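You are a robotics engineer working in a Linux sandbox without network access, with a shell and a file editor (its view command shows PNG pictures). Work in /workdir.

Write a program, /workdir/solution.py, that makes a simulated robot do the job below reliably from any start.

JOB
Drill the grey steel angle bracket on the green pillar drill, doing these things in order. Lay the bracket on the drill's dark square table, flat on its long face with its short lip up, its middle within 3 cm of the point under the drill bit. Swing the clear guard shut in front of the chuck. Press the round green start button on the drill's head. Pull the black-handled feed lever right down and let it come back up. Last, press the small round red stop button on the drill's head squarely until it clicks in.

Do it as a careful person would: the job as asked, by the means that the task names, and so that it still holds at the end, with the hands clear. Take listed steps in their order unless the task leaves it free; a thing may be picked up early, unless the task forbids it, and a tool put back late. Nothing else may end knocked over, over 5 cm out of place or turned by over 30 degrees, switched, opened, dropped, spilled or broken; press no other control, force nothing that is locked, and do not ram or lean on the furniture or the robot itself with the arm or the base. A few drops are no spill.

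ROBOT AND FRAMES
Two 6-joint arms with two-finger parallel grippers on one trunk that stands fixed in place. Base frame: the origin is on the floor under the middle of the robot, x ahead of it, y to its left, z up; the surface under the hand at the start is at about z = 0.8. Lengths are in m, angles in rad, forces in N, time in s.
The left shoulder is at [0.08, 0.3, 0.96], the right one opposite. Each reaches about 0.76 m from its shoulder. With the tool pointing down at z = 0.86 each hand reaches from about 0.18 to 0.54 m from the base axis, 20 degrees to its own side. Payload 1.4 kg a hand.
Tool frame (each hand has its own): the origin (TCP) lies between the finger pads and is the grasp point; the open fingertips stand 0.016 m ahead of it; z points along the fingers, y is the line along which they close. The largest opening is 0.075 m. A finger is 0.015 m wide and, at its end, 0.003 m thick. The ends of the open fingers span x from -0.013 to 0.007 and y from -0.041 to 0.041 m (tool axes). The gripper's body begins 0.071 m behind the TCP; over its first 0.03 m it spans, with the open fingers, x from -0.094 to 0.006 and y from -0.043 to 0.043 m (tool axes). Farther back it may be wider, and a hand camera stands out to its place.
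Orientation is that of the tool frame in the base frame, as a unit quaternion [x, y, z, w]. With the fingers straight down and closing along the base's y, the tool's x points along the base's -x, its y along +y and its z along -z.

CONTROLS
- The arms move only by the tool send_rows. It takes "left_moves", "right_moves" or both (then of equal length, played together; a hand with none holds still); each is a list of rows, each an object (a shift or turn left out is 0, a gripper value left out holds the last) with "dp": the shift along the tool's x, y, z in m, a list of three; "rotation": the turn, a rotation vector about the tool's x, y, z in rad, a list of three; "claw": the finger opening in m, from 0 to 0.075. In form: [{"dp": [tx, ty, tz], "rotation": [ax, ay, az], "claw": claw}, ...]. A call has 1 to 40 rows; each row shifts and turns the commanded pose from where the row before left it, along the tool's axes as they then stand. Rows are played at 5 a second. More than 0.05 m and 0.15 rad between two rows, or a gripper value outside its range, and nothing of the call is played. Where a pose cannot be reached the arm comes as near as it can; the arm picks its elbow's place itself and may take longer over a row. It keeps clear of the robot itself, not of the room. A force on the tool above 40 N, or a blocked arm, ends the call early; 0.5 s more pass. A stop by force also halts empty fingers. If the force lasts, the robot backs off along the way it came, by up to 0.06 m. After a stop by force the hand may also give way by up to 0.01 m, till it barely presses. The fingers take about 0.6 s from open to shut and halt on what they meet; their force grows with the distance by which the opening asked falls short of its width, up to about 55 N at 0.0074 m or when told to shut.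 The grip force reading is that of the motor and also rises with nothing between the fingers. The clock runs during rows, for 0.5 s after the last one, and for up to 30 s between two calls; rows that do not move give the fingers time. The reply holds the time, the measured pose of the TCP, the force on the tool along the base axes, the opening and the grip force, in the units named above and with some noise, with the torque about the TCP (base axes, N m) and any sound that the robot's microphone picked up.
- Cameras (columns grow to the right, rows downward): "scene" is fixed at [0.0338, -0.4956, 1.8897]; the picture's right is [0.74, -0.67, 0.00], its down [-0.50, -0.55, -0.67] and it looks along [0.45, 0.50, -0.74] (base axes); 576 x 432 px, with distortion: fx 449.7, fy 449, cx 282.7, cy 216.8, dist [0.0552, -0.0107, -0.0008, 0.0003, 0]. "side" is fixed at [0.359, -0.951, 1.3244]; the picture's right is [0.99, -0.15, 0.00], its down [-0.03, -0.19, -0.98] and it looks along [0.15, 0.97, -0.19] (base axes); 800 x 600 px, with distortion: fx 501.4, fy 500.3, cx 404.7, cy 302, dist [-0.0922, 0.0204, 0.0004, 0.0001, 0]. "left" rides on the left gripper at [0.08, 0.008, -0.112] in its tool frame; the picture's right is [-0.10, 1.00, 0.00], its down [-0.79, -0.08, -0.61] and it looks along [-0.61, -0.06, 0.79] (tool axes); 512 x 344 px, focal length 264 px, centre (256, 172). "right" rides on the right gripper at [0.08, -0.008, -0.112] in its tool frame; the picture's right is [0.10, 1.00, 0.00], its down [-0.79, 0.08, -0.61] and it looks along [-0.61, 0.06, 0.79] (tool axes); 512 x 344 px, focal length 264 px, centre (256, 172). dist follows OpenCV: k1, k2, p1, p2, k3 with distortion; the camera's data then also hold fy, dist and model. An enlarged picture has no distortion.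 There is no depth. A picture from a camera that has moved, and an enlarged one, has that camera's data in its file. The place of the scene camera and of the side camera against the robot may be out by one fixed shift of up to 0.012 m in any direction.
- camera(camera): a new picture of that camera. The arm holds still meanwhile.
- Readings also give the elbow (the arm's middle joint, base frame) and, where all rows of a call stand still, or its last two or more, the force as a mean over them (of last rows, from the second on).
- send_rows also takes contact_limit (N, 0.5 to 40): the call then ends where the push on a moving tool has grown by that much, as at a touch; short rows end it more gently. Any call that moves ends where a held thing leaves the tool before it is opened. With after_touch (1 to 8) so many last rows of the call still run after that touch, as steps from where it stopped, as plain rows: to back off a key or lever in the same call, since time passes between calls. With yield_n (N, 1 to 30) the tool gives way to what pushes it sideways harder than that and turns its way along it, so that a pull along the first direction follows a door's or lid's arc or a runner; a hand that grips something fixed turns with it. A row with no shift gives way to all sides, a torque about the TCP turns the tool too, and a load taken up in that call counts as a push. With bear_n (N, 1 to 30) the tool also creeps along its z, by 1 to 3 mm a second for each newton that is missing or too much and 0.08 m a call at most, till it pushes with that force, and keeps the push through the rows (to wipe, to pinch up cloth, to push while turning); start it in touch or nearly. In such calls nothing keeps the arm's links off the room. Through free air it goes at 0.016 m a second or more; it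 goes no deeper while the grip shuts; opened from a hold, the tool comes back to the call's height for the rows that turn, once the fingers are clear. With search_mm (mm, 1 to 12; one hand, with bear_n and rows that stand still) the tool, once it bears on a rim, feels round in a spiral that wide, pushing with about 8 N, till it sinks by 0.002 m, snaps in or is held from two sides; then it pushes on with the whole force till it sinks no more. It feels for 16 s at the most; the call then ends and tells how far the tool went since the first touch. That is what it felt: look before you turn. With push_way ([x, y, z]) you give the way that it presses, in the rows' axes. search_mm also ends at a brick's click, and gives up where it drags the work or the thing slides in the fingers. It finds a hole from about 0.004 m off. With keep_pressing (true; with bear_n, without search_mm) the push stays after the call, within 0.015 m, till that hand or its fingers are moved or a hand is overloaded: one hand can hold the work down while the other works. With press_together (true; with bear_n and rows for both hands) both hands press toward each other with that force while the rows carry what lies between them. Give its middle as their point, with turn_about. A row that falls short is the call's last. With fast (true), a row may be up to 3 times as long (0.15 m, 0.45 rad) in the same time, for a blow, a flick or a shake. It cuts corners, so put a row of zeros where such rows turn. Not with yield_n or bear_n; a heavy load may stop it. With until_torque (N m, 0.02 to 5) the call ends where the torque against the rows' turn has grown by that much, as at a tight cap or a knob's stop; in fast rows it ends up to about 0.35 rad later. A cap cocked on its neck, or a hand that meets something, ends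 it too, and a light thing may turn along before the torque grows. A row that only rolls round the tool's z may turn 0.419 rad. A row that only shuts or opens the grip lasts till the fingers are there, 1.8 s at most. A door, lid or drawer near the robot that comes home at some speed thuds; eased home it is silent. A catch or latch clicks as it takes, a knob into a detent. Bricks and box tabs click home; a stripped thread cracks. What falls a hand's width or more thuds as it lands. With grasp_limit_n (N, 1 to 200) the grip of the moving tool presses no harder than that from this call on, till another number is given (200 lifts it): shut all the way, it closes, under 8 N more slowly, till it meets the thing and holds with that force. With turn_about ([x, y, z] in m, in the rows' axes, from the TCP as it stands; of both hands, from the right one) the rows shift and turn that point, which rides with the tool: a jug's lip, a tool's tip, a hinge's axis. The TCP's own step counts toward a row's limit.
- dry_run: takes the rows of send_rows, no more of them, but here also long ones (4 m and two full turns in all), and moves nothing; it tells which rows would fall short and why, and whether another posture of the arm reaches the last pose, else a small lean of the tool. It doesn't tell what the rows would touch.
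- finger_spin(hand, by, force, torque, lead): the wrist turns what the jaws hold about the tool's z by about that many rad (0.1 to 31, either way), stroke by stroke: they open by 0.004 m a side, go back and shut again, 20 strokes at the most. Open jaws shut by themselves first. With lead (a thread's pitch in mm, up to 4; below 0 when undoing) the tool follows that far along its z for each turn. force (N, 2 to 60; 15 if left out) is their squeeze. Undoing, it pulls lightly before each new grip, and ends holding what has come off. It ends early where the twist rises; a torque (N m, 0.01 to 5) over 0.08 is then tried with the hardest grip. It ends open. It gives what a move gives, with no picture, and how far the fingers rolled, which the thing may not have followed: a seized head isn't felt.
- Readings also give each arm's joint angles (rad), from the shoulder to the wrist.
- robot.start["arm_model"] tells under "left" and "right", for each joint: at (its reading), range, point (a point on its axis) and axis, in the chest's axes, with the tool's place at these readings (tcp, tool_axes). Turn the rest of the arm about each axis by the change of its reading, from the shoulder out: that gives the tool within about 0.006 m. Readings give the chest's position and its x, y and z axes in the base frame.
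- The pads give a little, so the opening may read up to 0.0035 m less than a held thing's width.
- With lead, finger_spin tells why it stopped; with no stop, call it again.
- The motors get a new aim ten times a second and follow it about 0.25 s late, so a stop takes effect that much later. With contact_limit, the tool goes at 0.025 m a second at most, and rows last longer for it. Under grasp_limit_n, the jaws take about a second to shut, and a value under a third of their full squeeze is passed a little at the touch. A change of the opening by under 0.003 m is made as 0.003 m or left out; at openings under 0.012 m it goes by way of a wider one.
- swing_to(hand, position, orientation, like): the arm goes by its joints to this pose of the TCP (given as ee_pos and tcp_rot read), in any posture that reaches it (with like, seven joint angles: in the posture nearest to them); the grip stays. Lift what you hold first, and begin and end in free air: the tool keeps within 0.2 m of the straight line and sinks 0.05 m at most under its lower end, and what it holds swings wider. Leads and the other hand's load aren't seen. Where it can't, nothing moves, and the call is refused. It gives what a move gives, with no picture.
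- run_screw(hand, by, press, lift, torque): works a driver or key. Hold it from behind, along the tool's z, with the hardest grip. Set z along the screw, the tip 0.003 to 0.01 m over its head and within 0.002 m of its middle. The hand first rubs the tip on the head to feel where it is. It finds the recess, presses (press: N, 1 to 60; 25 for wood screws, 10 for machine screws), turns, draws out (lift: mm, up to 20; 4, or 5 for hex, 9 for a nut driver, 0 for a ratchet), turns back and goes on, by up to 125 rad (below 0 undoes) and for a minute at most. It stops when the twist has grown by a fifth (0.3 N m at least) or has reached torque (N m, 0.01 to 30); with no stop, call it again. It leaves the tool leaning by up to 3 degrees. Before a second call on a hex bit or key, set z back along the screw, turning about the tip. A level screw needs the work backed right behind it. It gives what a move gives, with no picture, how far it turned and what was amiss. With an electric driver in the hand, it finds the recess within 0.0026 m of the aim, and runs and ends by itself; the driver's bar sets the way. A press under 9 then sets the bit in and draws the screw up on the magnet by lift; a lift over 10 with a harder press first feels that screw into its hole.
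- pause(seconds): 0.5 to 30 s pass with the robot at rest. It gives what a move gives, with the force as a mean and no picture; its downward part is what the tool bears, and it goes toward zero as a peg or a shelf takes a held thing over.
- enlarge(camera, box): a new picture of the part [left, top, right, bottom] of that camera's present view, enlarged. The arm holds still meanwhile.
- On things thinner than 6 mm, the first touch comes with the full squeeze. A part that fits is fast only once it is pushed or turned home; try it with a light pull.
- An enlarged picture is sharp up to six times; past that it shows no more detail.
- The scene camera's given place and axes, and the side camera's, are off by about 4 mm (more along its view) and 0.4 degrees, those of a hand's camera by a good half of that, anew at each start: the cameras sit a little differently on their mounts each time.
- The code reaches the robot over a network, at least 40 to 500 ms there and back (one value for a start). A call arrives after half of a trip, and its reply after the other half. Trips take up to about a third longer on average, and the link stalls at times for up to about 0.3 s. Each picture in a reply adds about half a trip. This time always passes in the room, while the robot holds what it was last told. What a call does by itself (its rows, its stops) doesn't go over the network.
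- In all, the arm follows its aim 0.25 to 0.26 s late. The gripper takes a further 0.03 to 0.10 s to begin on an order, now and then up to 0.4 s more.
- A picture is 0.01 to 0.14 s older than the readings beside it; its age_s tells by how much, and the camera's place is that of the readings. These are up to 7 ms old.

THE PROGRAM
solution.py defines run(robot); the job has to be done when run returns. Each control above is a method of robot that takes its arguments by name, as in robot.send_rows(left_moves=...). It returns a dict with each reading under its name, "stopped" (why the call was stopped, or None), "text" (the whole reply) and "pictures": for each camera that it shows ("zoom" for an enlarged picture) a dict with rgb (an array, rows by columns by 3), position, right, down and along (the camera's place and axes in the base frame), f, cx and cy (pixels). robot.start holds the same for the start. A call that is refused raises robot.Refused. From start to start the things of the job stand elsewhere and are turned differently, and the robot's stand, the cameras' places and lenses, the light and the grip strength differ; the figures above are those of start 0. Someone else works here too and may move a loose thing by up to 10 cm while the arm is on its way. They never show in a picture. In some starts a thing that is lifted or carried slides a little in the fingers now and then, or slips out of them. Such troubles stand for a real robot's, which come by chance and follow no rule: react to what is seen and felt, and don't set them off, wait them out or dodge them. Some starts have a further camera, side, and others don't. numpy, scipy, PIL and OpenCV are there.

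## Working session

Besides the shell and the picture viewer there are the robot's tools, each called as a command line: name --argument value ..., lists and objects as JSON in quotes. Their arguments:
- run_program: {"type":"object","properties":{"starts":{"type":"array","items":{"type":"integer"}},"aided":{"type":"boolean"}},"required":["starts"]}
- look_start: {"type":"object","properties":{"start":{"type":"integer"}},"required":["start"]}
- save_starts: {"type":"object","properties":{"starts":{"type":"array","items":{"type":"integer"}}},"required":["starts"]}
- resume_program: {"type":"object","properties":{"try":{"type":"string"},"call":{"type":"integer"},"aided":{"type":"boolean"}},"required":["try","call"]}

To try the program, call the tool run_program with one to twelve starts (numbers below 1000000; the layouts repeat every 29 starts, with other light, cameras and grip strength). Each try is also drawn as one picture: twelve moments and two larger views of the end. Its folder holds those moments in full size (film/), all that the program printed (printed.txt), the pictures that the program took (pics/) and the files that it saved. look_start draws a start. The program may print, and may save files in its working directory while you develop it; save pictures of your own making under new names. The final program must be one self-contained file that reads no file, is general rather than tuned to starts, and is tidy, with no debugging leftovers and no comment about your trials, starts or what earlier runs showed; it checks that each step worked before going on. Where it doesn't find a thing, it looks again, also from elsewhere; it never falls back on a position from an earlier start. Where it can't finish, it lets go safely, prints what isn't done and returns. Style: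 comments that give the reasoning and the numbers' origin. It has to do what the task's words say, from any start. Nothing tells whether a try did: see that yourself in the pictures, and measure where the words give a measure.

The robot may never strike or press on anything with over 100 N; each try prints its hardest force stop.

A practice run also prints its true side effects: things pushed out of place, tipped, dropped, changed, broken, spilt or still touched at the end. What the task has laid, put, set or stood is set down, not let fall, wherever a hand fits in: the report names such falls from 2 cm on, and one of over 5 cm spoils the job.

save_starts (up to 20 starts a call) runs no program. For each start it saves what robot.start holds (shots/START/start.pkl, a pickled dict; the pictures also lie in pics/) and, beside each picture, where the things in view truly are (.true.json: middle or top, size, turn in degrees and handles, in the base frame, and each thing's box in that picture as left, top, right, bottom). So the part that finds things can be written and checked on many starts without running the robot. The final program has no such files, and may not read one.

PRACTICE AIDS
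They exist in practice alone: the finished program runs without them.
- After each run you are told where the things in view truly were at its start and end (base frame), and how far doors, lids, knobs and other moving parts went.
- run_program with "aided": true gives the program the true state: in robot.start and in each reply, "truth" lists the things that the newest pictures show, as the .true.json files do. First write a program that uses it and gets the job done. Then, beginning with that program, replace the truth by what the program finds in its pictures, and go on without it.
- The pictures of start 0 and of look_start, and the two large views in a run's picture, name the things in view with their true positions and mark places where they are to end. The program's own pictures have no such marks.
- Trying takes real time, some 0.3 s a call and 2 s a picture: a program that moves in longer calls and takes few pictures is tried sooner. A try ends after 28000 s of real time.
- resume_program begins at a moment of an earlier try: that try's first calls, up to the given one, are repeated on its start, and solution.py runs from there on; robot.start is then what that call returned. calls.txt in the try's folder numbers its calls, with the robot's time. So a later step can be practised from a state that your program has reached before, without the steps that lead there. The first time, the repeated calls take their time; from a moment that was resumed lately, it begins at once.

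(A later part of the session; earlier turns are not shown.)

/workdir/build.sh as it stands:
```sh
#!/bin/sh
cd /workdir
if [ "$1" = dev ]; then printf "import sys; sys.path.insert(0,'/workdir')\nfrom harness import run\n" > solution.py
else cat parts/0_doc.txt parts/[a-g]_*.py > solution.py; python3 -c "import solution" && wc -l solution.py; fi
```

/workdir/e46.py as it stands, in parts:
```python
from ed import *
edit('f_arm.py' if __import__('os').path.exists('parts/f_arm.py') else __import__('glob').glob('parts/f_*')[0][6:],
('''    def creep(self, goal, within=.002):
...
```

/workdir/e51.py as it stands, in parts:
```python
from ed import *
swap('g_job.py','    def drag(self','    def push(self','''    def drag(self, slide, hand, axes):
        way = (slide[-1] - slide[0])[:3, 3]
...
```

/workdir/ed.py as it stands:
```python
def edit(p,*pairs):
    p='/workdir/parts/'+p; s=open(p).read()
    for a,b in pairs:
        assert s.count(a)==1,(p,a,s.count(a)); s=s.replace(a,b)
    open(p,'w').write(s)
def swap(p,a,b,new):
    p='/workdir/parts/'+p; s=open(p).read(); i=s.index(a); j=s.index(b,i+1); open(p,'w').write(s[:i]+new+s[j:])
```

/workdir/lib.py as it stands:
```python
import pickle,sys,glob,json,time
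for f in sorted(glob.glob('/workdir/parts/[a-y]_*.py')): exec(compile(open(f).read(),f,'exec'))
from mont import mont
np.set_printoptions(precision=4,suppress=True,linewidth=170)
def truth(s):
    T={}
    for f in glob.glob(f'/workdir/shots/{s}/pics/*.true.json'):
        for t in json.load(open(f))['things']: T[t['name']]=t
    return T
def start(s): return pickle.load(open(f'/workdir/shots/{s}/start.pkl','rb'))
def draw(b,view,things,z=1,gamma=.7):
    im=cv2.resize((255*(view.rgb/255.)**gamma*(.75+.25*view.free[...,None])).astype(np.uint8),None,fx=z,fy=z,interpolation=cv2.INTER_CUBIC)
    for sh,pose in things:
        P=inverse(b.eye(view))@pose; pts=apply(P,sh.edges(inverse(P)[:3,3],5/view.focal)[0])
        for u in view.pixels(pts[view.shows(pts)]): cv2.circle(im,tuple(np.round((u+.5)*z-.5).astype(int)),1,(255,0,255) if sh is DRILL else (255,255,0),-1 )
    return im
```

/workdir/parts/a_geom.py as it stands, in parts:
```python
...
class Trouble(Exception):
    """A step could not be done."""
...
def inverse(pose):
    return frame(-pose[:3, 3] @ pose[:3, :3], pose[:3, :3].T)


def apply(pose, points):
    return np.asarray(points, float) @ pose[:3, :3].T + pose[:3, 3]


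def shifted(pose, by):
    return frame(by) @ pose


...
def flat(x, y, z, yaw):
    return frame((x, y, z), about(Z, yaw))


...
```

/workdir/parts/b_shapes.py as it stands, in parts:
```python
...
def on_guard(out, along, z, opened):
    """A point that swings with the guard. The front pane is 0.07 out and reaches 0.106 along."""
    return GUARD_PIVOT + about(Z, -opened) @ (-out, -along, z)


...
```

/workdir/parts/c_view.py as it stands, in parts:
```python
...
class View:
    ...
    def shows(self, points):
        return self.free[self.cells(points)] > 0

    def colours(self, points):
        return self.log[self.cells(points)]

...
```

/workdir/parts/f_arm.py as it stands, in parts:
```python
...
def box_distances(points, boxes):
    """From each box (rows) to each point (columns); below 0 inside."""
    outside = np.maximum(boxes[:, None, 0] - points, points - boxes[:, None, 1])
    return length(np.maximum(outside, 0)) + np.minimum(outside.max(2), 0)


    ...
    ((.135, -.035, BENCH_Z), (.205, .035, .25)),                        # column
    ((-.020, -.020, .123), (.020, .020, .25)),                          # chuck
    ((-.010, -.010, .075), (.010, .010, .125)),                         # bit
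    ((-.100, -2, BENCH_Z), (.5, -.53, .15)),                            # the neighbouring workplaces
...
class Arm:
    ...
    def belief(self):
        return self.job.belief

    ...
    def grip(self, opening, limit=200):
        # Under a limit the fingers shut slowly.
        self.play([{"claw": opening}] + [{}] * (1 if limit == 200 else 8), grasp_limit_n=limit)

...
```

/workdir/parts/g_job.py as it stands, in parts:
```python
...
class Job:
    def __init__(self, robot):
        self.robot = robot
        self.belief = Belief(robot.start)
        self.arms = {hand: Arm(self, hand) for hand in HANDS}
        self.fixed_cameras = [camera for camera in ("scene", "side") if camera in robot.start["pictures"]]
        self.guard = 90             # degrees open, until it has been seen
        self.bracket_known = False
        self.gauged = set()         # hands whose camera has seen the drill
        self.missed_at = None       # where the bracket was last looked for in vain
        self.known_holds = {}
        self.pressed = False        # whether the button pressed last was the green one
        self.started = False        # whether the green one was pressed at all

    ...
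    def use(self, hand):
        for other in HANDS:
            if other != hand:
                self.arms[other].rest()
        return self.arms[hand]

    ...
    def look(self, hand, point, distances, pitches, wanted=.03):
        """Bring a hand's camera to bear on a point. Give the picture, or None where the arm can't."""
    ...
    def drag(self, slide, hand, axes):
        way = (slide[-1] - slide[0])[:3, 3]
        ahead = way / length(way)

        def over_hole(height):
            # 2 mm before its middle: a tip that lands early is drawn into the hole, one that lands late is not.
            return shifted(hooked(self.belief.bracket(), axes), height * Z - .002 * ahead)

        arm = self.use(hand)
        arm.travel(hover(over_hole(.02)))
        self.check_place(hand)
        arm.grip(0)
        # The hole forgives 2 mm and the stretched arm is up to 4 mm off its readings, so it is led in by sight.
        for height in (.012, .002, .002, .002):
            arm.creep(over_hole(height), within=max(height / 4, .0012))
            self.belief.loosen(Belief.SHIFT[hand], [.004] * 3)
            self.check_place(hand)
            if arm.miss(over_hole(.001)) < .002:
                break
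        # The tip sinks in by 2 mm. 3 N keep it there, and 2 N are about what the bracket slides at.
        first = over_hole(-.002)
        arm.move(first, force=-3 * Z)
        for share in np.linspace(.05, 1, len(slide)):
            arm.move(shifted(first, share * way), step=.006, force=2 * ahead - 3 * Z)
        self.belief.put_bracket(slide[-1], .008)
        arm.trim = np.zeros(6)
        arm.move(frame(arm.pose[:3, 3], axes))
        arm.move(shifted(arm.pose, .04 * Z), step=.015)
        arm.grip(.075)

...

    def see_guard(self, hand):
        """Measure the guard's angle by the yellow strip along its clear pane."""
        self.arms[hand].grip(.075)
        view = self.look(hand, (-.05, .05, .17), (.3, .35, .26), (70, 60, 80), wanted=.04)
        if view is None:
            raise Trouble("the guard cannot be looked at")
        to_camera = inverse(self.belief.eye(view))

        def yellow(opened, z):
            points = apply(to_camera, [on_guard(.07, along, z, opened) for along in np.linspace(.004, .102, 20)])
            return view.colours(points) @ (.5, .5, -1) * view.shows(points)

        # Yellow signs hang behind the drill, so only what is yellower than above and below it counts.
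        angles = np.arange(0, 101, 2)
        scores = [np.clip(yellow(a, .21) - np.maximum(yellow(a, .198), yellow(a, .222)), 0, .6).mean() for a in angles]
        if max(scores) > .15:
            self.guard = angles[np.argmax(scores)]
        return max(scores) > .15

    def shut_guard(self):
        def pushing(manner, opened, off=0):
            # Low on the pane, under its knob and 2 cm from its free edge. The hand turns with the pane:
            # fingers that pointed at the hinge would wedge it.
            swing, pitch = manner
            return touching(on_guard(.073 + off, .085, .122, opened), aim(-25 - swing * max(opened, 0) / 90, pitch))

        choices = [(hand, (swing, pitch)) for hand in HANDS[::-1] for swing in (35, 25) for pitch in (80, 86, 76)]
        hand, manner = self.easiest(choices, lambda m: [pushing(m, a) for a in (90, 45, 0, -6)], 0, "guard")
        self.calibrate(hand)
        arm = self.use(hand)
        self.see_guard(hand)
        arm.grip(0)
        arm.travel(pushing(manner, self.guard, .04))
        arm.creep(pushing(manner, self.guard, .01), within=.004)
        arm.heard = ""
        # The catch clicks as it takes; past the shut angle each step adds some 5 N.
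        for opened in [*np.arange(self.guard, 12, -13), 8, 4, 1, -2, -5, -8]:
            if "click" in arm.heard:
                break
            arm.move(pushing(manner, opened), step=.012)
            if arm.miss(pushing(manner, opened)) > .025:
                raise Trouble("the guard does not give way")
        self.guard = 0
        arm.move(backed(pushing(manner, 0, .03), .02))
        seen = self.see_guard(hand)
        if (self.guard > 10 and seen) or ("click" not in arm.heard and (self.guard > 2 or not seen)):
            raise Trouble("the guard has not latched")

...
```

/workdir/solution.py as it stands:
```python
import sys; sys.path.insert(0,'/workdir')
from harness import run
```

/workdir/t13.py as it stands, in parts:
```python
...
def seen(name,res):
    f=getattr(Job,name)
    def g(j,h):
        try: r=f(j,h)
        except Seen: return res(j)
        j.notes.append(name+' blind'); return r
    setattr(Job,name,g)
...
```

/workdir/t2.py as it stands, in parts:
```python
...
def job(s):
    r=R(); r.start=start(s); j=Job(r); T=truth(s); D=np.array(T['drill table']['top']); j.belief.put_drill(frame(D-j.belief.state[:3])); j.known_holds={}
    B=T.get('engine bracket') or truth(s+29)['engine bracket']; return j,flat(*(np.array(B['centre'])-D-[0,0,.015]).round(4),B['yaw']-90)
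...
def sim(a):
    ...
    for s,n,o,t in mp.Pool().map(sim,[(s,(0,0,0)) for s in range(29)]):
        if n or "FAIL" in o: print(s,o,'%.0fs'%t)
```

View /workdir/v/g.png

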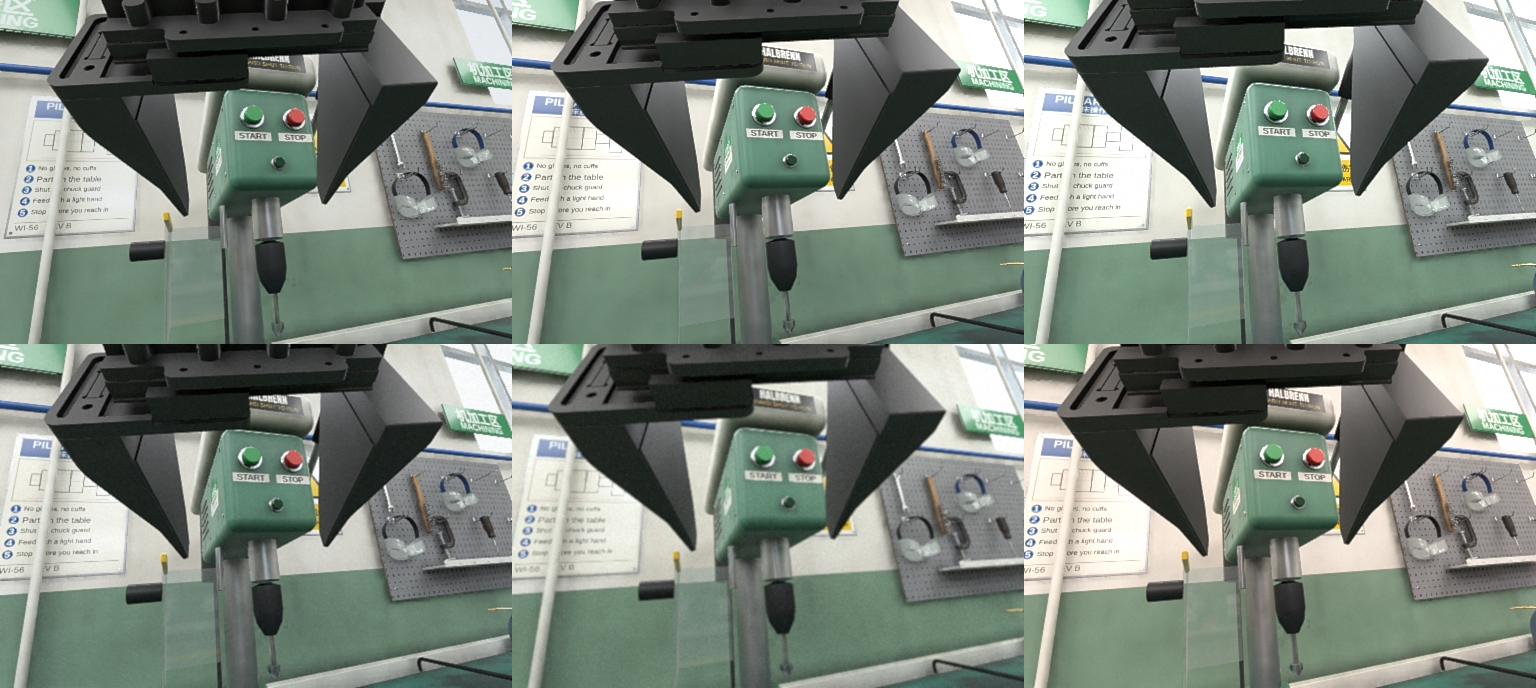

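```bash
cd /workdir && sed 's/if n or "FAIL" in o: print/print/' t2.py > t2a.py && OMP_NUM_THREADS=1 python3 t2a.py | sed 's/ [0-9]*s$//' > a.txt && cat > e52.py <<'EOF'
from ed import *
swap('g_job.py','    def see_guard(self','    def shut_guard(self','''    def see_guard(self, hand):
        """Measure the guard's angle by the yellow strip along its clear pane. Give whether the strip was seen."""
        def yellow(view, opened, z):
            strip = [on_guard(.07, along, z, opened) for along in np.linspace(.004, .102, 20)]
            points = apply(inverse(self.belief.eye(view)), strip)
            return view.colours(points) @ (.5, .5, -1) * view.shows(points)

        def score(view, opened):
            # Yellow signs hang behind the drill, so only what is yellower than above and below it counts.
            below, on, above = (yellow(view, opened, z) for z in (.198, .21, .222))
            return np.clip(on - np.maximum(below, above), 0, .6).mean()

        self.arms[hand].grip(.075)
        angles = np.arange(0, 101, 2)
        # From in line with the pane only the strip's end shows, so the next looks are from either side of that.
        for aside in (.05, -.01, .11):
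            view = self.look(hand, (-.05, aside, .17), (.3, .35, .26), (70, 60, 80), wanted=.04)
            scores = [score(view, opened) for opened in angles] if view else [0]
            if max(scores) > .15:
                self.guard = angles[np.argmax(scores)]
                return True
        return False

''')
edit('g_job.py',('''        arm = self.use(hand)
        self.see_guard(hand)
        arm.grip(0)
''','''        arm = self.use(hand)
        if not self.see_guard(hand):
            raise Trouble("the guard is not to be seen")
        arm.grip(0)
'''),('''        self.guard = 90             # degrees open, until it has been seen
''','''        self.guard = 90             # degrees open; until it has been seen, the hands allow for an open guard
'''))
edit('f_arm.py',('''    ((-.020, -.020, .123), (.020, .020, .25)),                          # chuck
''','''    ((-.024, -.024, .123), (.024, .024, .25)),                          # chuck, with 4 mm to spare
'''))
EOF
python3 e52.py && OMP_NUM_THREADS=1 python3 t2a.py | sed 's/ [0-9]*s$//' > b.txt; diff a.txt b.txt | cut -c1-200; echo; cut -c1-170 b.txt
```

```text
8c8
< 7 (-.151 -.295 0) r0/66 0.8G
---
> 7 (-.151 -.295 0) r0/50 1.0T r0/74 1.0G

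0 (.049 -.306 0) r0/50 1.0T l0/74 1.0G
1 (-.029 -.176 0) PUSHr e1.02 34,20 7cm p50 r0 (-.091 -.191 18) PUSHr e1.39 34,8 7cm p44 r0 (-.158 -.212 18) r0/66 1.0T l0/74 1.0G
2 (-.168 -.088 0) l0/74 1.0G
3 (.104 -.230 0) DRAGr e1.17 7cm(.083 -.295 -11) PUSHr e0.75 34,21 7cm p50 r90 (.020 -.295 6) r0/50 1.0T l0/74 1.0G
4 (.004 -.308 0) r0/50 1.0T l0/74 1.0G
5 (-.043 -.217 0) r0/50 1.0T l0/74 1.0G
6 (-.081 -.245 0) r0/50 1.0T r0/74 1.0G
7 (-.151 -.295 0) r0/50 1.0T r0/74 1.0G
8 (.044 -.336 0) r0/50 1.0T r0/74 1.0G
9 (-.096 -.227 0) r0/50 1.0T l0/74 1.0G
10 (-.214 -.257 0) l0/74 1.0G
11 (-.029 -.208 0) r0/50 1.0T l0/74 1.0G
12 (-.058 -.172 0) PUSHr e1.63 -33,-36 2cm p44 r0 (-.048 -.171 14) PUSHr e1.10 34,21 7cm p44 r45 (-.105 -.201 32) PUSHr e1.49 34,-5 7cm p44 r0 (-.169 -.225 14) r0/66 1.0T
13 (-.087 -.281 0) r0/50 1.0T r0/74 1.0G
14 (-.124 -.243 0) r0/50 1.0T l0/74 1.0G
15 (-.036 -.177 0) PUSHr e0.83 34,20 7cm p44 r0 (-.098 -.192 18) PUSHr e1.44 34,7 7cm p44 r0 (-.165 -.213 18) r0/66 1.0T l0/74 1.0G
16 (-.049 -.257 0) r0/50 1.0T l0/74 1.0G
17 (-.027 -.268 0) r0/46 1.0B l0/74 1.0G
18 (-.091 -.273 0) r0/50 1.0T l0/74 1.0G
19 (-.060 -.236 0) r0/50 1.0T l0/74 1.0G
20 (.009 -.272 0) r0/50 1.0T r0/74 1.0G
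21 (-.219 -.184 0) l0/74 1.0G
22 (.098 -.229 0) DRAGr e1.22 7cm(.077 -.294 -11) PUSHr e0.83 33,21 7cm p50 r90 (.014 -.295 6) r0/50 1.0T l0/74 1.0G
23 (-.109 -.226 0) r0/50 1.0T l0/74 1.0G
24 (-.141 -.165 0) PUSHr e1.92 34,8 5cm p44 r0 (-.191 -.165 0) r0/74 1.0G
25 (-.090 -.251 0) r0/46 1.0B l0/74 1.0G
26 (-.089 -.186 0) PUSHr e1.57 34,20 7cm p44 r0 (-.151 -.199 18) l0/74 1.0G
27 (-.062 -.267 0) r0/50 1.0T r0/74 1.0G
28 (.112 -.170 0) DRAGr e1.00 7cm(.107 -.240 -3) PUSHr e0.73 34,-35 2cm p50 r90 (.096 -.236 -16) PUSHr e0.77 33,-5 7cm p50 r90 (.035 -.205 -33) PUSHr e0.92 34,21 7cm p44 
```

```bash
cd /workdir && ./build.sh && cp solution.py keep/v11.py && awk 'length>120' solution.py | wc -l && cat > t30.py <<'EOF'
from t2 import *
rng=np.random.default_rng(5)
cases=[]
while len(cases)<120:
    s=int(rng.integers(29)); r=rng.uniform(.04,.10); a=rng.uniform(0,2*np.pi); d=(r*np.cos(a),r*np.sin(a),rng.uniform(-25,25))
    j,B=job(s); B=shifted(B,(d[0],d[1],0))@flat(0,0,0,d[2]); c=apply(B,BRACKET_CORNERS)
    if box_distances(c[:,:2],np.array([FOOT[:2],*CLAMPS])[:,:,:2]).min()<.005 or c[:,0].min()<BENCH_FRONT: continue
    cases.append((s,d))
with open('t30.txt','w') as f:
    for a in cases:
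        s,n,o,t=sim(a); print(s,n,'%.0fs'%t,o,file=f,flush=True)
EOF
(OMP_NUM_THREADS=1 nohup python3 t30.py >t30.log 2>&1 &) ; sleep 1
```

```text
1658 solution.py
0
```

run_program --starts '[51024,51025,51026,51027,51028,51029,51030,51031,51032,51033,51034,51035]'

```text
start 51024: the program ran to its end; ended at 289 s after 178 calls; force stops 0; side effects: none; picture: runs/066_start51024/film.png
truly, at the start (base frame, m): engine bracket middle [0.563, -0.331, 0.815], turned 90.0 degrees; drill table top [0.65, -0.05, 0.92], turned -90.0 degrees; chuck guard middle [0.633, 0.067, 1.076], turned to 90.0 degrees (shut 0.0, open 100.0); pillar drill start button middle [0.576, -0.022, 1.25], slid to -0.0 (shut 0.0, open 0.004); drill feed lever middle [0.591, -0.139, 1.305], turned to -0.0 degrees (shut 0.0, open 100.0); pillar drill stop button middle [0.576, -0.078, 1.25], slid to -0.0 (shut 0.0, open 0.004); wire wheel start button middle [0.581, -0.66, 0.86], slid to -0.0 (shut 0.0, open 0.004); wire wheel stop button middle [0.581, -0.715, 0.86], slid to -0.0 (shut 0.0, open 0.004); pressed parts bin middle [0.67, 0.52, 0.84], turned -90.0 degrees
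truly, at the end (base frame, m): engine bracket middle [0.641, -0.046, 0.935], turned 90.0 degrees; drill table top [0.65, -0.05, 0.92], turned -90.0 degrees; chuck guard middle [0.614, -0.036, 1.076], turned to 0.0 degrees (shut 0.0, open 100.0); pillar drill start button middle [0.576, -0.022, 1.25], slid to -0.0 (shut 0.0, open 0.004); drill feed lever middle [0.591, -0.139, 1.305], turned to -0.0 degrees (shut 0.0, open 100.0); pillar drill stop button middle [0.576, -0.078, 1.25], slid to -0.0 (shut 0.0, open 0.004); wire wheel start button middle [0.581, -0.66, 0.86], slid to -0.0 (shut 0.0, open 0.004)
truly, parts that move: chuck guard turns from 0 (shut) to 100 (open) degrees: 90 at the start, 0 to 90 on the way, 0 at the end; pillar drill start button slides from 0 (shut) to 4 (open) mm: -0 at the start, -0 to 4 on the way, -0 at the end; drill feed lever turns from 0 (shut) to 100 (open) degrees: -0 at the start, -0 to 80.1 on the way, -0 at the end; pillar drill stop button slides from 0 (shut) to 4 (open) mm: -0 at the start, -0 to 4 on the way, -0 at the end; wire wheel start button slides from 0 (shut) to 4 (open) mm: -0 at the start, -0 to -0 on the way, -0 at the end; wire wheel stop button slides from 0 (shut) to 4 (open) mm: -0 at the start, -0 to -0 on the way, -0 at the end; drill chuck turns from 0 (shut) to 360 (open) degrees: 0 at the start, 0 to 323724 on the way, 323724 at the end; drill quill slides from 0 (shut) to 80 (open) mm: -0 at the start, -0 to 64.1 on the way, -0 at the end
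The bracket is drilled and the drill is stopped.

start 51025: the program ran to its end; ended at 321 s after 177 calls; force stops 0; side effects: none; picture: runs/066_start51025/film.png
truly, at the start (base frame, m): engine bracket middle [0.576, -0.243, 0.815], turned 90.0 degrees; drill table top [0.7, 0.0, 0.92], turned -90.0 degrees; chuck guard middle [0.683, 0.117, 1.076], turned to 90.0 degrees (shut 0.0, open 100.0); pillar drill start button middle [0.626, 0.028, 1.25], slid to -0.0 (shut 0.0, open 0.004); drill feed lever middle [0.641, -0.089, 1.305], turned to -0.0 degrees (shut 0.0, open 100.0); pillar drill stop button middle [0.626, -0.028, 1.25], slid to -0.0 (shut 0.0, open 0.004); hand tools drawer middle [0.653, -0.2, 0.659], slid to 0.0 (shut 0.0, open 0.359); pressed parts bin middle [0.72, 0.57, 0.84], turned -90.0 degrees
truly, at the end (base frame, m): engine bracket middle [0.689, 0.0, 0.935], turned 90.0 degrees; drill table top [0.7, 0.0, 0.92], turned -90.0 degrees; chuck guard middle [0.664, 0.014, 1.076], turned to 0.0 degrees (shut 0.0, open 100.0); pillar drill start button middle [0.626, 0.028, 1.25], slid to -0.0 (shut 0.0, open 0.004); drill feed lever middle [0.641, -0.089, 1.305], turned to -0.0 degrees (shut 0.0, open 100.0); pillar drill stop button middle [0.626, -0.028, 1.25], slid to -0.0 (shut 0.0, open 0.004)
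truly, parts that move: chuck guard turns from 0 (shut) to 100 (open) degrees: 90 at the start, 0 to 90 on the way, 0 at the end; pillar drill start button slides from 0 (shut) to 4 (open) mm: -0 at the start, -0 to 4 on the way, -0 at the end; drill feed lever turns from 0 (shut) to 100 (open) degrees: -0 at the start, -0 to 80.1 on the way, -0 at the end; pillar drill stop button slides from 0 (shut) to 4 (open) mm: -0 at the start, -0 to 4 on the way, -0 at the end; hand tools drawer slides from 0 (shut) to 359 (open) mm: 0 at the start, 0 to 0 on the way, 0 at the end; drill chuck turns from 0 (shut) to 360 (open) degrees: 0 at the start, 0 to 340720 on the way, 340720 at the end; drill quill slides from 0 (shut) to 80 (open) mm: -0 at the start, -0 to 64.1 on the way, -0 at the end
The bracket is drilled and the drill is stopped.

start 51026: the program ran to its end; ended at 321 s after 200 calls; force stops 0; side effects: none; picture: runs/066_start51026/film.png
truly, at the start (base frame, m): engine bracket middle [0.664, -0.177, 0.815], turned 90.0 degrees; drill table top [0.7, 0.0, 0.92], turned -90.0 degrees; chuck guard middle [0.683, 0.117, 1.076], turned to 90.0 degrees (shut 0.0, open 100.0); pillar drill start button middle [0.626, 0.028, 1.25], slid to -0.0 (shut 0.0, open 0.004); drill feed lever middle [0.641, -0.089, 1.305], turned to -0.0 degrees (shut 0.0, open 100.0); pillar drill stop button middle [0.626, -0.028, 1.25], slid to -0.0 (shut 0.0, open 0.004); hand tools drawer middle [0.653, -0.2, 0.659], slid to 0.0 (shut 0.0, open 0.359); pressed parts bin middle [0.72, 0.57, 0.84], turned -90.0 degrees
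truly, at the end (base frame, m): engine bracket middle [0.693, 0.002, 0.935], turned 90.0 degrees; drill table top [0.7, 0.0, 0.92], turned -90.0 degrees; chuck guard middle [0.664, 0.014, 1.076], turned to 0.0 degrees (shut 0.0, open 100.0); pillar drill start button middle [0.626, 0.028, 1.25], slid to -0.0 (shut 0.0, open 0.004); drill feed lever middle [0.641, -0.089, 1.305], turned to -0.0 degrees (shut 0.0, open 100.0); pillar drill stop button middle [0.626, -0.028, 1.25], slid to -0.0 (shut 0.0, open 0.004)
truly, parts that move: chuck guard turns from 0 (shut) to 100 (open) degrees: 90 at the start, 0 to 90 on the way, 0 at the end; pillar drill start button slides from 0 (shut) to 4 (open) mm: -0 at the start, -0 to 4 on the way, -0 at the end; drill feed lever turns from 0 (shut) to 100 (open) degrees: -0 at the start, -0 to 80.1 on the way, -0 at the end; pillar drill stop button slides from 0 (shut) to 4 (open) mm: -0 at the start, -0 to 4 on the way, -0 at the end; hand tools drawer slides from 0 (shut) to 359 (open) mm: 0 at the start, 0 to 0 on the way, 0 at the end; drill chuck turns from 0 (shut) to 360 (open) degrees: 0 at the start, 0 to 310927 on the way, 310927 at the end; drill quill slides from 0 (shut) to 80 (open) mm: -0 at the start, -0 to 64.1 on the way, -0 at the end; wire wheel start button slides from 0 (shut) to 4 (open) mm: -0 at the start, -0 to -0 on the way, -0 at the end
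The bracket is drilled and the drill is stopped.

start 51027: the program ran to its end; ended at 322 s after 183 calls; force stops 0; side effects: none; picture: runs/066_start51027/film.png
truly, at the start (base frame, m): engine bracket middle [0.651, -0.257, 0.815], turned 90.0 degrees; drill table top [0.7, 0.0, 0.92], turned -90.0 degrees; chuck guard middle [0.683, 0.117, 1.076], turned to 90.0 degrees (shut 0.0, open 100.0); pillar drill start button middle [0.626, 0.028, 1.25], slid to -0.0 (shut 0.0, open 0.004); drill feed lever middle [0.641, -0.089, 1.305], turned to -0.0 degrees (shut 0.0, open 100.0); pillar drill stop button middle [0.626, -0.028, 1.25], slid to -0.0 (shut 0.0, open 0.004); hand tools drawer middle [0.653, -0.2, 0.659], slid to 0.0 (shut 0.0, open 0.359); pressed parts bin middle [0.72, 0.57, 0.84], turned -90.0 degrees
truly, at the end (base frame, m): engine bracket middle [0.693, -0.001, 0.935], turned 90.0 degrees; drill table top [0.7, 0.0, 0.92], turned -90.0 degrees; chuck guard middle [0.664, 0.014, 1.076], turned to -0.0 degrees (shut 0.0, open 100.0); pillar drill start button middle [0.626, 0.028, 1.25], slid to -0.0 (shut 0.0, open 0.004); drill feed lever middle [0.641, -0.089, 1.305], turned to -0.0 degrees (shut 0.0, open 100.0); pillar drill stop button middle [0.626, -0.028, 1.25], slid to -0.0 (shut 0.0, open 0.004); wire wheel start button middle [0.631, -0.61, 0.86], slid to -0.0 (shut 0.0, open 0.004)
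truly, parts that move: chuck guard turns from 0 (shut) to 100 (open) degrees: 90 at the start, -0 to 90 on the way, -0 at the end; pillar drill start button slides from 0 (shut) to 4 (open) mm: -0 at the start, -0 to 4 on the way, -0 at the end; drill feed lever turns from 0 (shut) to 100 (open) degrees: -0 at the start, -0 to 80.1 on the way, -0 at the end; pillar drill stop button slides from 0 (shut) to 4 (open) mm: -0 at the start, -0 to 4 on the way, -0 at the end; hand tools drawer slides from 0 (shut) to 359 (open) mm: 0 at the start, 0 to 0 on the way, 0 at the end; drill chuck turns from 0 (shut) to 360 (open) degrees: 0 at the start, 0 to 339998 on the way, 339998 at the end; drill quill slides from 0 (shut) to 80 (open) mm: -0 at the start, -0 to 64 on the way, -0 at the end; wire wheel start button slides from 0 (shut) to 4 (open) mm: -0 at the start, -0 to -0 on the way, -0 at the end
The bracket is drilled and the drill is stopped.

start 51028: the program ran to its end; ended at 421 s after 199 calls; force stops 0; side effects: none; picture: runs/066_start51028/film.png
truly, at the start (base frame, m): engine bracket middle [0.673, -0.218, 0.815], turned 90.0 degrees; drill table top [0.7, 0.05, 0.92], turned -90.0 degrees; chuck guard middle [0.683, 0.167, 1.076], turned to 90.0 degrees (shut 0.0, open 100.0); pillar drill start button middle [0.626, 0.078, 1.25], slid to -0.0 (shut 0.0, open 0.004); drill feed lever middle [0.641, -0.039, 1.305], turned to -0.0 degrees (shut 0.0, open 100.0); pillar drill stop button middle [0.626, 0.022, 1.25], slid to -0.0 (shut 0.0, open 0.004); wire wheel start button middle [0.631, -0.56, 0.86], slid to -0.0 (shut 0.0, open 0.004); hand tools drawer middle [0.653, -0.15, 0.659], slid to 0.0 (shut 0.0, open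 0.359); wire wheel stop button middle [0.631, -0.615, 0.86], slid to -0.0 (shut 0.0, open 0.004); drill chuck middle [0.7, 0.05, 1.069], turned to 0.0 degrees (shut 0.0, open 360.0)
truly, at the end (base frame, m): engine bracket middle [0.692, 0.051, 0.935], turned 91.0 degrees; drill table top [0.7, 0.05, 0.92], turned -90.0 degrees; chuck guard middle [0.664, 0.064, 1.076], turned to 0.0 degrees (shut 0.0, open 100.0); pillar drill start button middle [0.626, 0.078, 1.25], slid to -0.0 (shut 0.0, open 0.004); drill feed lever middle [0.641, -0.039, 1.305], turned to -0.0 degrees (shut 0.0, open 100.0); pillar drill stop button middle [0.626, 0.022, 1.25], slid to -0.0 (shut 0.0, open 0.004); wire wheel start button middle [0.631, -0.56, 0.86], slid to -0.0 (shut 0.0, open 0.004); wire wheel stop button middle [0.631, -0.615, 0.86], slid to -0.0 (shut 0.0, open 0.004)
truly, parts that move: chuck guard turns from 0 (shut) to 100 (open) degrees: 90 at the start, 0 to 90 on the way, 0 at the end; pillar drill start button slides from 0 (shut) to 4 (open) mm: -0 at the start, -0 to 4 on the way, -0 at the end; drill feed lever turns from 0 (shut) to 100 (open) degrees: -0 at the start, -0 to 80.1 on the way, -0 at the end; pillar drill stop button slides from 0 (shut) to 4 (open) mm: -0 at the start, -0 to 4 on the way, -0 at the end; wire wheel start button slides from 0 (shut) to 4 (open) mm: -0 at the start, -0 to -0 on the way, -0 at the end; hand tools drawer slides from 0 (shut) to 359 (open) mm: 0 at the start, 0 to 0 on the way, 0 at the end; wire wheel stop button slides from 0 (shut) to 4 (open) mm: -0 at the start, -0 to -0 on the way, -0 at the end; drill chuck turns from 0 (shut) to 360 (open) degrees: 0 at the start, 0 to 369524 on the way, 369524 at the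 end
Trying again: the bracket seems to have been moved
Trying again: the bracket seems to have been moved
The bracket is drilled and the drill is stopped.

start 51029: the program ran to its end; ended at 400 s after 213 calls; force stops 0; side effects: none; picture: runs/066_start51029/film.png
truly, at the start (base frame, m): engine bracket middle [0.609, -0.273, 0.815], turned 90.0 degrees; drill table top [0.7, 0.0, 0.92], turned -90.0 degrees; chuck guard middle [0.683, 0.117, 1.076], turned to 90.0 degrees (shut 0.0, open 100.0); pillar drill start button middle [0.626, 0.028, 1.25], slid to -0.0 (shut 0.0, open 0.004); drill feed lever middle [0.641, -0.089, 1.305], turned to -0.0 degrees (shut 0.0, open 100.0); pillar drill stop button middle [0.626, -0.028, 1.25], slid to -0.0 (shut 0.0, open 0.004); hand tools drawer middle [0.653, -0.2, 0.659], slid to 0.0 (shut 0.0, open 0.359); pressed parts bin middle [0.72, 0.57, 0.84], turned -90.0 degrees
truly, at the end (base frame, m): engine bracket middle [0.692, 0.001, 0.935], turned 90.0 degrees; drill table top [0.7, 0.0, 0.92], turned -90.0 degrees; chuck guard middle [0.664, 0.014, 1.076], turned to 0.0 degrees (shut 0.0, open 100.0); pillar drill start button middle [0.626, 0.028, 1.25], slid to -0.0 (shut 0.0, open 0.004); drill feed lever middle [0.641, -0.089, 1.305], turned to -0.0 degrees (shut 0.0, open 100.0); pillar drill stop button middle [0.626, -0.028, 1.25], slid to -0.0 (shut 0.0, open 0.004); wire wheel start button middle [0.631, -0.61, 0.86], slid to -0.0 (shut 0.0, open 0.004)
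truly, parts that move: chuck guard turns from 0 (shut) to 100 (open) degrees: 90 at the start, 0 to 90 on the way, 0 at the end; pillar drill start button slides from 0 (shut) to 4 (open) mm: -0 at the start, -0 to 4 on the way, -0 at the end; drill feed lever turns from 0 (shut) to 100 (open) degrees: -0 at the start, -0 to 80.1 on the way, -0 at the end; pillar drill stop button slides from 0 (shut) to 4 (open) mm: -0 at the start, -0 to 4 on the way, -0 at the end; hand tools drawer slides from 0 (shut) to 359 (open) mm: 0 at the start, 0 to 0 on the way, 0 at the end; drill chuck turns from 0 (shut) to 360 (open) degrees: 0 at the start, 0 to 338454 on the way, 338454 at the end; drill quill slides from 0 (shut) to 80 (open) mm: -0 at the start, -0 to 64.1 on the way, -0 at the end; wire wheel start button slides from 0 (shut) to 4 (open) mm: -0 at the start, -0 to -0 on the way, -0 at the end
Trying again: the right hand was stopped: stopped in row 8 (right hand): the held thing left the tool; the commanded pose is now the measured one
Trying again: the bracket seems to have been moved
The bracket is drilled and the drill is stopped.

start 51030: the program ran to its end; ended at 336 s after 179 calls; force stops 0; side effects: none; picture: runs/066_start51030/film.png
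truly, at the start (base frame, m): engine bracket middle [0.64, -0.236, 0.815], turned 90.0 degrees; drill table top [0.7, 0.0, 0.92], turned -90.0 degrees; chuck guard middle [0.683, 0.117, 1.076], turned to 90.0 degrees (shut 0.0, open 100.0); pillar drill start button middle [0.626, 0.028, 1.25], slid to -0.0 (shut 0.0, open 0.004); drill feed lever middle [0.641, -0.089, 1.305], turned to -0.0 degrees (shut 0.0, open 100.0); pillar drill stop button middle [0.626, -0.028, 1.25], slid to -0.0 (shut 0.0, open 0.004); hand tools drawer middle [0.653, -0.2, 0.659], slid to 0.0 (shut 0.0, open 0.359); pressed parts bin middle [0.72, 0.57, 0.84], turned -90.0 degrees
truly, at the end (base frame, m): engine bracket middle [0.692, -0.001, 0.935], turned 90.0 degrees; drill table top [0.7, 0.0, 0.92], turned -90.0 degrees; chuck guard middle [0.664, 0.014, 1.076], turned to -0.0 degrees (shut 0.0, open 100.0); pillar drill start button middle [0.626, 0.028, 1.25], slid to -0.0 (shut 0.0, open 0.004); drill feed lever middle [0.641, -0.089, 1.305], turned to -0.0 degrees (shut 0.0, open 100.0); pillar drill stop button middle [0.626, -0.028, 1.25], slid to -0.0 (shut 0.0, open 0.004); wire wheel start button middle [0.631, -0.61, 0.86], slid to -0.0 (shut 0.0, open 0.004)
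truly, parts that move: chuck guard turns from 0 (shut) to 100 (open) degrees: 90 at the start, -0 to 90 on the way, -0 at the end; pillar drill start button slides from 0 (shut) to 4 (open) mm: -0 at the start, -0 to 4 on the way, -0 at the end; drill feed lever turns from 0 (shut) to 100 (open) degrees: -0 at the start, -0 to 80.1 on the way, -0 at the end; pillar drill stop button slides from 0 (shut) to 4 (open) mm: -0 at the start, -0 to 4 on the way, -0 at the end; hand tools drawer slides from 0 (shut) to 359 (open) mm: 0 at the start, 0 to 0 on the way, 0 at the end; drill chuck turns from 0 (shut) to 360 (open) degrees: 0 at the start, 0 to 350103 on the way, 350103 at the end; drill quill slides from 0 (shut) to 80 (open) mm: -0 at the start, -0 to 64.1 on the way, -0 at the end; wire wheel start button slides from 0 (shut) to 4 (open) mm: -0 at the start, -0 to -0 on the way, -0 at the end
The bracket is drilled and the drill is stopped.

start 51031: the program ran to its end; ended at 294 s after 179 calls; force stops 0; side effects: none; picture: runs/066_start51031/film.png
truly, at the start (base frame, m): engine bracket middle [0.659, -0.322, 0.815], turned 90.0 degrees; drill table top [0.65, -0.05, 0.92], turned -90.0 degrees; chuck guard middle [0.633, 0.067, 1.076], turned to 90.0 degrees (shut 0.0, open 100.0); pillar drill start button middle [0.576, -0.022, 1.25], slid to -0.0 (shut 0.0, open 0.004); drill feed lever middle [0.591, -0.139, 1.305], turned to -0.0 degrees (shut 0.0, open 100.0); pillar drill stop button middle [0.576, -0.078, 1.25], slid to -0.0 (shut 0.0, open 0.004); hand tools drawer middle [0.603, -0.25, 0.659], slid to 0.0 (shut 0.0, open 0.359); pressed parts bin middle [0.67, 0.52, 0.84], turned -90.0 degrees; drill chuck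 middle [0.65, -0.05, 1.069], turned to 0.0 degrees (shut 0.0, open 360.0); drill quill middle [0.65, -0.05, 1.143], slid to -0.0 (shut 0.0, open 0.08)
truly, at the end (base frame, m): engine bracket middle [0.643, -0.044, 0.935], turned 91.0 degrees; drill table top [0.65, -0.05, 0.92], turned -90.0 degrees; chuck guard middle [0.614, -0.036, 1.076], turned to 0.0 degrees (shut 0.0, open 100.0); pillar drill start button middle [0.576, -0.022, 1.25], slid to -0.0 (shut 0.0, open 0.004); drill feed lever middle [0.591, -0.139, 1.305], turned to -0.0 degrees (shut 0.0, open 100.0); pillar drill stop button middle [0.576, -0.078, 1.25], slid to -0.0 (shut 0.0, open 0.004)
truly, parts that move: chuck guard turns from 0 (shut) to 100 (open) degrees: 90 at the start, 0 to 90 on the way, 0 at the end; pillar drill start button slides from 0 (shut) to 4 (open) mm: -0 at the start, -0 to 4 on the way, -0 at the end; drill feed lever turns from 0 (shut) to 100 (open) degrees: -0 at the start, -0 to 80.1 on the way, -0 at the end; pillar drill stop button slides from 0 (shut) to 4 (open) mm: -0 at the start, -0 to 4 on the way, -0 at the end; hand tools drawer slides from 0 (shut) to 359 (open) mm: 0 at the start, 0 to 0 on the way, 0 at the end; drill chuck turns from 0 (shut) to 360 (open) degrees: 0 at the start, 0 to 306158 on the way, 306158 at the end; drill quill slides from 0 (shut) to 80 (open) mm: -0 at the start, -0 to 64.1 on the way, -0 at the end; wire wheel start button slides from 0 (shut) to 4 (open) mm: -0 at the start, -0 to -0 on the way, -0 at the end
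The bracket is drilled and the drill is stopped.

start 51032: the program ran to its end; ended at 248 s after 150 calls; force stops 0; side effects: none; picture: runs/066_start51032/film.png
truly, at the start (base frame, m): engine bracket middle [0.481, -0.184, 0.815], turned 90.0 degrees; drill table top [0.7, 0.0, 0.92], turned -90.0 degrees; chuck guard middle [0.683, 0.117, 1.076], turned to 90.0 degrees (shut 0.0, open 100.0); pillar drill start button middle [0.626, 0.028, 1.25], slid to -0.0 (shut 0.0, open 0.004); drill feed lever middle [0.641, -0.089, 1.305], turned to -0.0 degrees (shut 0.0, open 100.0); pillar drill stop button middle [0.626, -0.028, 1.25], slid to -0.0 (shut 0.0, open 0.004); hand tools drawer middle [0.653, -0.2, 0.659], slid to 0.0 (shut 0.0, open 0.359); wire wheel start button middle [0.631, -0.61, 0.86], slid to -0.0 (shut 0.0, open 0.004); pressed parts bin middle [0.72, 0.57, 0.84], turned -90.0 degrees; wire wheel stop button middle [0.631, -0.665, 0.86], slid to -0.0 (shut 0.0, open 0.004)
truly, at the end (base frame, m): engine bracket middle [0.691, 0.002, 0.935], turned 90.0 degrees; drill table top [0.7, 0.0, 0.92], turned -90.0 degrees; chuck guard middle [0.664, 0.014, 1.076], turned to 0.0 degrees (shut 0.0, open 100.0); pillar drill start button middle [0.626, 0.028, 1.25], slid to -0.0 (shut 0.0, open 0.004); drill feed lever middle [0.641, -0.089, 1.305], turned to -0.0 degrees (shut 0.0, open 100.0); pillar drill stop button middle [0.626, -0.028, 1.25], slid to -0.0 (shut 0.0, open 0.004); wire wheel start button middle [0.631, -0.61, 0.86], slid to -0.0 (shut 0.0, open 0.004)
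truly, parts that move: chuck guard turns from 0 (shut) to 100 (open) degrees: 90 at the start, 0 to 90 on the way, 0 at the end; pillar drill start button slides from 0 (shut) to 4 (open) mm: -0 at the start, -0 to 4 on the way, -0 at the end; drill feed lever turns from 0 (shut) to 100 (open) degrees: -0 at the start, -0 to 80.1 on the way, -0 at the end; pillar drill stop button slides from 0 (shut) to 4 (open) mm: -0 at the start, -0 to 4 on the way, -0 at the end; hand tools drawer slides from 0 (shut) to 359 (open) mm: 0 at the start, 0 to 0 on the way, 0 at the end; wire wheel start button slides from 0 (shut) to 4 (open) mm: -0 at the start, -0 to -0 on the way, -0 at the end; wire wheel stop button slides from 0 (shut) to 4 (open) mm: -0 at the start, -0 to -0 on the way, -0 at the end; drill chuck turns from 0 (shut) to 360 (open) degrees: 0 at the start, 0 to 317273 on the way, 317273 at the end
The bracket is drilled and the drill is stopped.

start 51033: the program ran to its end; ended at 358 s after 230 calls; force stops 0; side effects: none; picture: runs/066_start51033/film.png
truly, at the start (base frame, m): engine bracket middle [0.748, -0.179, 0.815], turned 90.0 degrees; drill table top [0.65, 0.05, 0.92], turned -90.0 degrees; chuck guard middle [0.633, 0.167, 1.076], turned to 90.0 degrees (shut 0.0, open 100.0); pillar drill start button middle [0.576, 0.078, 1.25], slid to -0.0 (shut 0.0, open 0.004); drill feed lever middle [0.591, -0.039, 1.305], turned to -0.0 degrees (shut 0.0, open 100.0); pillar drill stop button middle [0.576, 0.022, 1.25], slid to -0.0 (shut 0.0, open 0.004); hand tools drawer middle [0.603, -0.15, 0.659], slid to 0.0 (shut 0.0, open 0.359); drill chuck middle [0.65, 0.05, 1.069], turned to 0.0 degrees (shut 0.0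, open 360.0); pressed parts bin middle [0.67, 0.62, 0.84], turned -90.0 degrees; drill quill middle [0.65, 0.05, 1.143], slid to -0.0 (shut 0.0, open 0.08)
truly, at the end (base frame, m): engine bracket middle [0.64, 0.053, 0.935], turned 91.0 degrees; drill table top [0.65, 0.05, 0.92], turned -90.0 degrees; chuck guard middle [0.614, 0.064, 1.076], turned to -0.0 degrees (shut 0.0, open 100.0); pillar drill start button middle [0.576, 0.078, 1.25], slid to -0.0 (shut 0.0, open 0.004); drill feed lever middle [0.591, -0.039, 1.305], turned to -0.0 degrees (shut 0.0, open 100.0); pillar drill stop button middle [0.576, 0.022, 1.25], slid to -0.0 (shut 0.0, open 0.004)
truly, parts that move: chuck guard turns from 0 (shut) to 100 (open) degrees: 90 at the start, -0 to 90 on the way, -0 at the end; pillar drill start button slides from 0 (shut) to 4 (open) mm: -0 at the start, -0 to 4 on the way, -0 at the end; drill feed lever turns from 0 (shut) to 100 (open) degrees: -0 at the start, -0 to 80.1 on the way, -0 at the end; pillar drill stop button slides from 0 (shut) to 4 (open) mm: -0 at the start, -0 to 4 on the way, -0 at the end; hand tools drawer slides from 0 (shut) to 359 (open) mm: 0 at the start, 0 to 0 on the way, 0 at the end; drill chuck turns from 0 (shut) to 360 (open) degrees: 0 at the start, 0 to 339450 on the way, 339450 at the end; drill quill slides from 0 (shut) to 80 (open) mm: -0 at the start, -0 to 64.1 on the way, -0 at the end; wire wheel start button slides from 0 (shut) to 4 (open) mm: -0 at the start, -0 to -0 on the way, -0 at the end
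Trying again: the right hand was stopped: stopped in row 5 (right hand): the held thing left the tool; the commanded pose is now the measured one
The bracket is drilled and the drill is stopped.

start 51034: the program ran to its end; ended at 366 s after 190 calls; force stops 0; side effects: none; picture: runs/066_start51034/film.png
truly, at the start (base frame, m): engine bracket middle [0.591, -0.226, 0.815], turned 90.0 degrees; drill table top [0.7, 0.0, 0.92], turned -90.0 degrees; chuck guard middle [0.683, 0.117, 1.076], turned to 90.0 degrees (shut 0.0, open 100.0); pillar drill start button middle [0.626, 0.028, 1.25], slid to -0.0 (shut 0.0, open 0.004); drill feed lever middle [0.641, -0.089, 1.305], turned to -0.0 degrees (shut 0.0, open 100.0); pillar drill stop button middle [0.626, -0.028, 1.25], slid to -0.0 (shut 0.0, open 0.004); hand tools drawer middle [0.653, -0.2, 0.659], slid to 0.0 (shut 0.0, open 0.359); pressed parts bin middle [0.72, 0.57, 0.84], turned -90.0 degrees
truly, at the end (base frame, m): engine bracket middle [0.692, -0.002, 0.935], turned 90.0 degrees; drill table top [0.7, 0.0, 0.92], turned -90.0 degrees; chuck guard middle [0.664, 0.014, 1.076], turned to 0.0 degrees (shut 0.0, open 100.0); pillar drill start button middle [0.626, 0.028, 1.25], slid to -0.0 (shut 0.0, open 0.004); drill feed lever middle [0.641, -0.089, 1.305], turned to -0.0 degrees (shut 0.0, open 100.0); pillar drill stop button middle [0.626, -0.028, 1.25], slid to -0.0 (shut 0.0, open 0.004); wire wheel start button middle [0.631, -0.61, 0.86], slid to -0.0 (shut 0.0, open 0.004)
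truly, parts that move: chuck guard turns from 0 (shut) to 100 (open) degrees: 90 at the start, 0 to 90 on the way, 0 at the end; pillar drill start button slides from 0 (shut) to 4 (open) mm: -0 at the start, -0 to 4 on the way, -0 at the end; drill feed lever turns from 0 (shut) to 100 (open) degrees: -0 at the start, -0 to 80.1 on the way, -0 at the end; pillar drill stop button slides from 0 (shut) to 4 (open) mm: -0 at the start, -0 to 4 on the way, -0 at the end; hand tools drawer slides from 0 (shut) to 359 (open) mm: 0 at the start, 0 to 0 on the way, 0 at the end; drill chuck turns from 0 (shut) to 360 (open) degrees: 0 at the start, 0 to 369200 on the way, 369200 at the end; drill quill slides from 0 (shut) to 80 (open) mm: -0 at the start, -0 to 64.1 on the way, -0 at the end; wire wheel start button slides from 0 (shut) to 4 (open) mm: -0 at the start, -0 to -0 on the way, -0 at the end
Trying again: the bracket seems to have been moved
The bracket is drilled and the drill is stopped.

start 51035: the program ran to its end; ended at 315 s after 171 calls; force stops 0; side effects: none; picture: runs/066_start51035/film.png
truly, at the start (base frame, m): engine bracket middle [0.509, -0.165, 0.815], turned 90.0 degrees; drill table top [0.65, 0.0, 0.92], turned -90.0 degrees; chuck guard middle [0.633, 0.117, 1.076], turned to 90.0 degrees (shut 0.0, open 100.0); pillar drill start button middle [0.576, 0.028, 1.25], slid to -0.0 (shut 0.0, open 0.004); drill feed lever middle [0.591, -0.089, 1.305], turned to -0.0 degrees (shut 0.0, open 100.0); pillar drill stop button middle [0.576, -0.028, 1.25], slid to -0.0 (shut 0.0, open 0.004); hand tools drawer middle [0.603, -0.2, 0.659], slid to 0.0 (shut 0.0, open 0.359); pressed parts bin middle [0.67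, 0.57, 0.84], turned -90.0 degrees; drill chuck middle [0.65, 0.0, 1.069], turned to 0.0 degrees (shut 0.0, open 360.0)
truly, at the end (base frame, m): engine bracket middle [0.641, 0.001, 0.935], turned 91.0 degrees; drill table top [0.65, 0.0, 0.92], turned -90.0 degrees; chuck guard middle [0.614, 0.014, 1.076], turned to 0.0 degrees (shut 0.0, open 100.0); pillar drill start button middle [0.576, 0.028, 1.25], slid to -0.0 (shut 0.0, open 0.004); drill feed lever middle [0.591, -0.089, 1.305], turned to -0.0 degrees (shut 0.0, open 100.0); pillar drill stop button middle [0.576, -0.028, 1.25], slid to -0.0 (shut 0.0, open 0.004); wire wheel start button middle [0.581, -0.61, 0.86], slid to -0.0 (shut 0.0, open 0.004); wire wheel stop button middle [0.581, -0.665, 0.86], slid to -0.0 (shut 0.0, open 0.004)
truly, parts that move: chuck guard turns from 0 (shut) to 100 (open) degrees: 90 at the start, 0 to 90 on the way, 0 at the end; pillar drill start button slides from 0 (shut) to 4 (open) mm: -0 at the start, -0 to 4 on the way, -0 at the end; drill feed lever turns from 0 (shut) to 100 (open) degrees: -0 at the start, -0 to 80.1 on the way, -0 at the end; pillar drill stop button slides from 0 (shut) to 4 (open) mm: -0 at the start, -0 to 4 on the way, -0 at the end; hand tools drawer slides from 0 (shut) to 359 (open) mm: 0 at the start, 0 to 0 on the way, 0 at the end; drill chuck turns from 0 (shut) to 360 (open) degrees: 0 at the start, 0 to 346073 on the way, 346073 at the end; drill quill slides from 0 (shut) to 80 (open) mm: -0 at the start, -0 to 64.1 on the way, -0 at the end; wire wheel start button slides from 0 (shut) to 4 (open) mm: -0 at the start, -0 to -0 on the way, -0 at the end
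The bracket is drilled and the drill is stopped.
```

```bash
cd /workdir; wc -l t30.txt; cat t30.log; awk '{print $2}' t30.txt | sort -n | uniq -c | tr '\n' ';'; echo; grep "FAIL\|STUCK" t30.txt | cut -c1-260; sort -k3 -n t30.txt | tail -3 | cut -c1-80
```

```text
120 t30.txt
     97 0;     17 1;      3 2;      1 4;      2 5;
22 0 0s (.164 -.260 16) FAIL
25 0 2s (-.065 -.306 -5) r0/46 1.0B l0/74 1.0G
22 1 3s (.101 -.275 16) DRAGr e1.16 7cm(.081 -.337 -5) r0/50 0.6T l0/74 1.0G
22 5 3s (.159 -.215 -21) DRAGr e0.62 7cm(.133 -.280 -22) DRAGr e1.05 7cm(.103 -.
```

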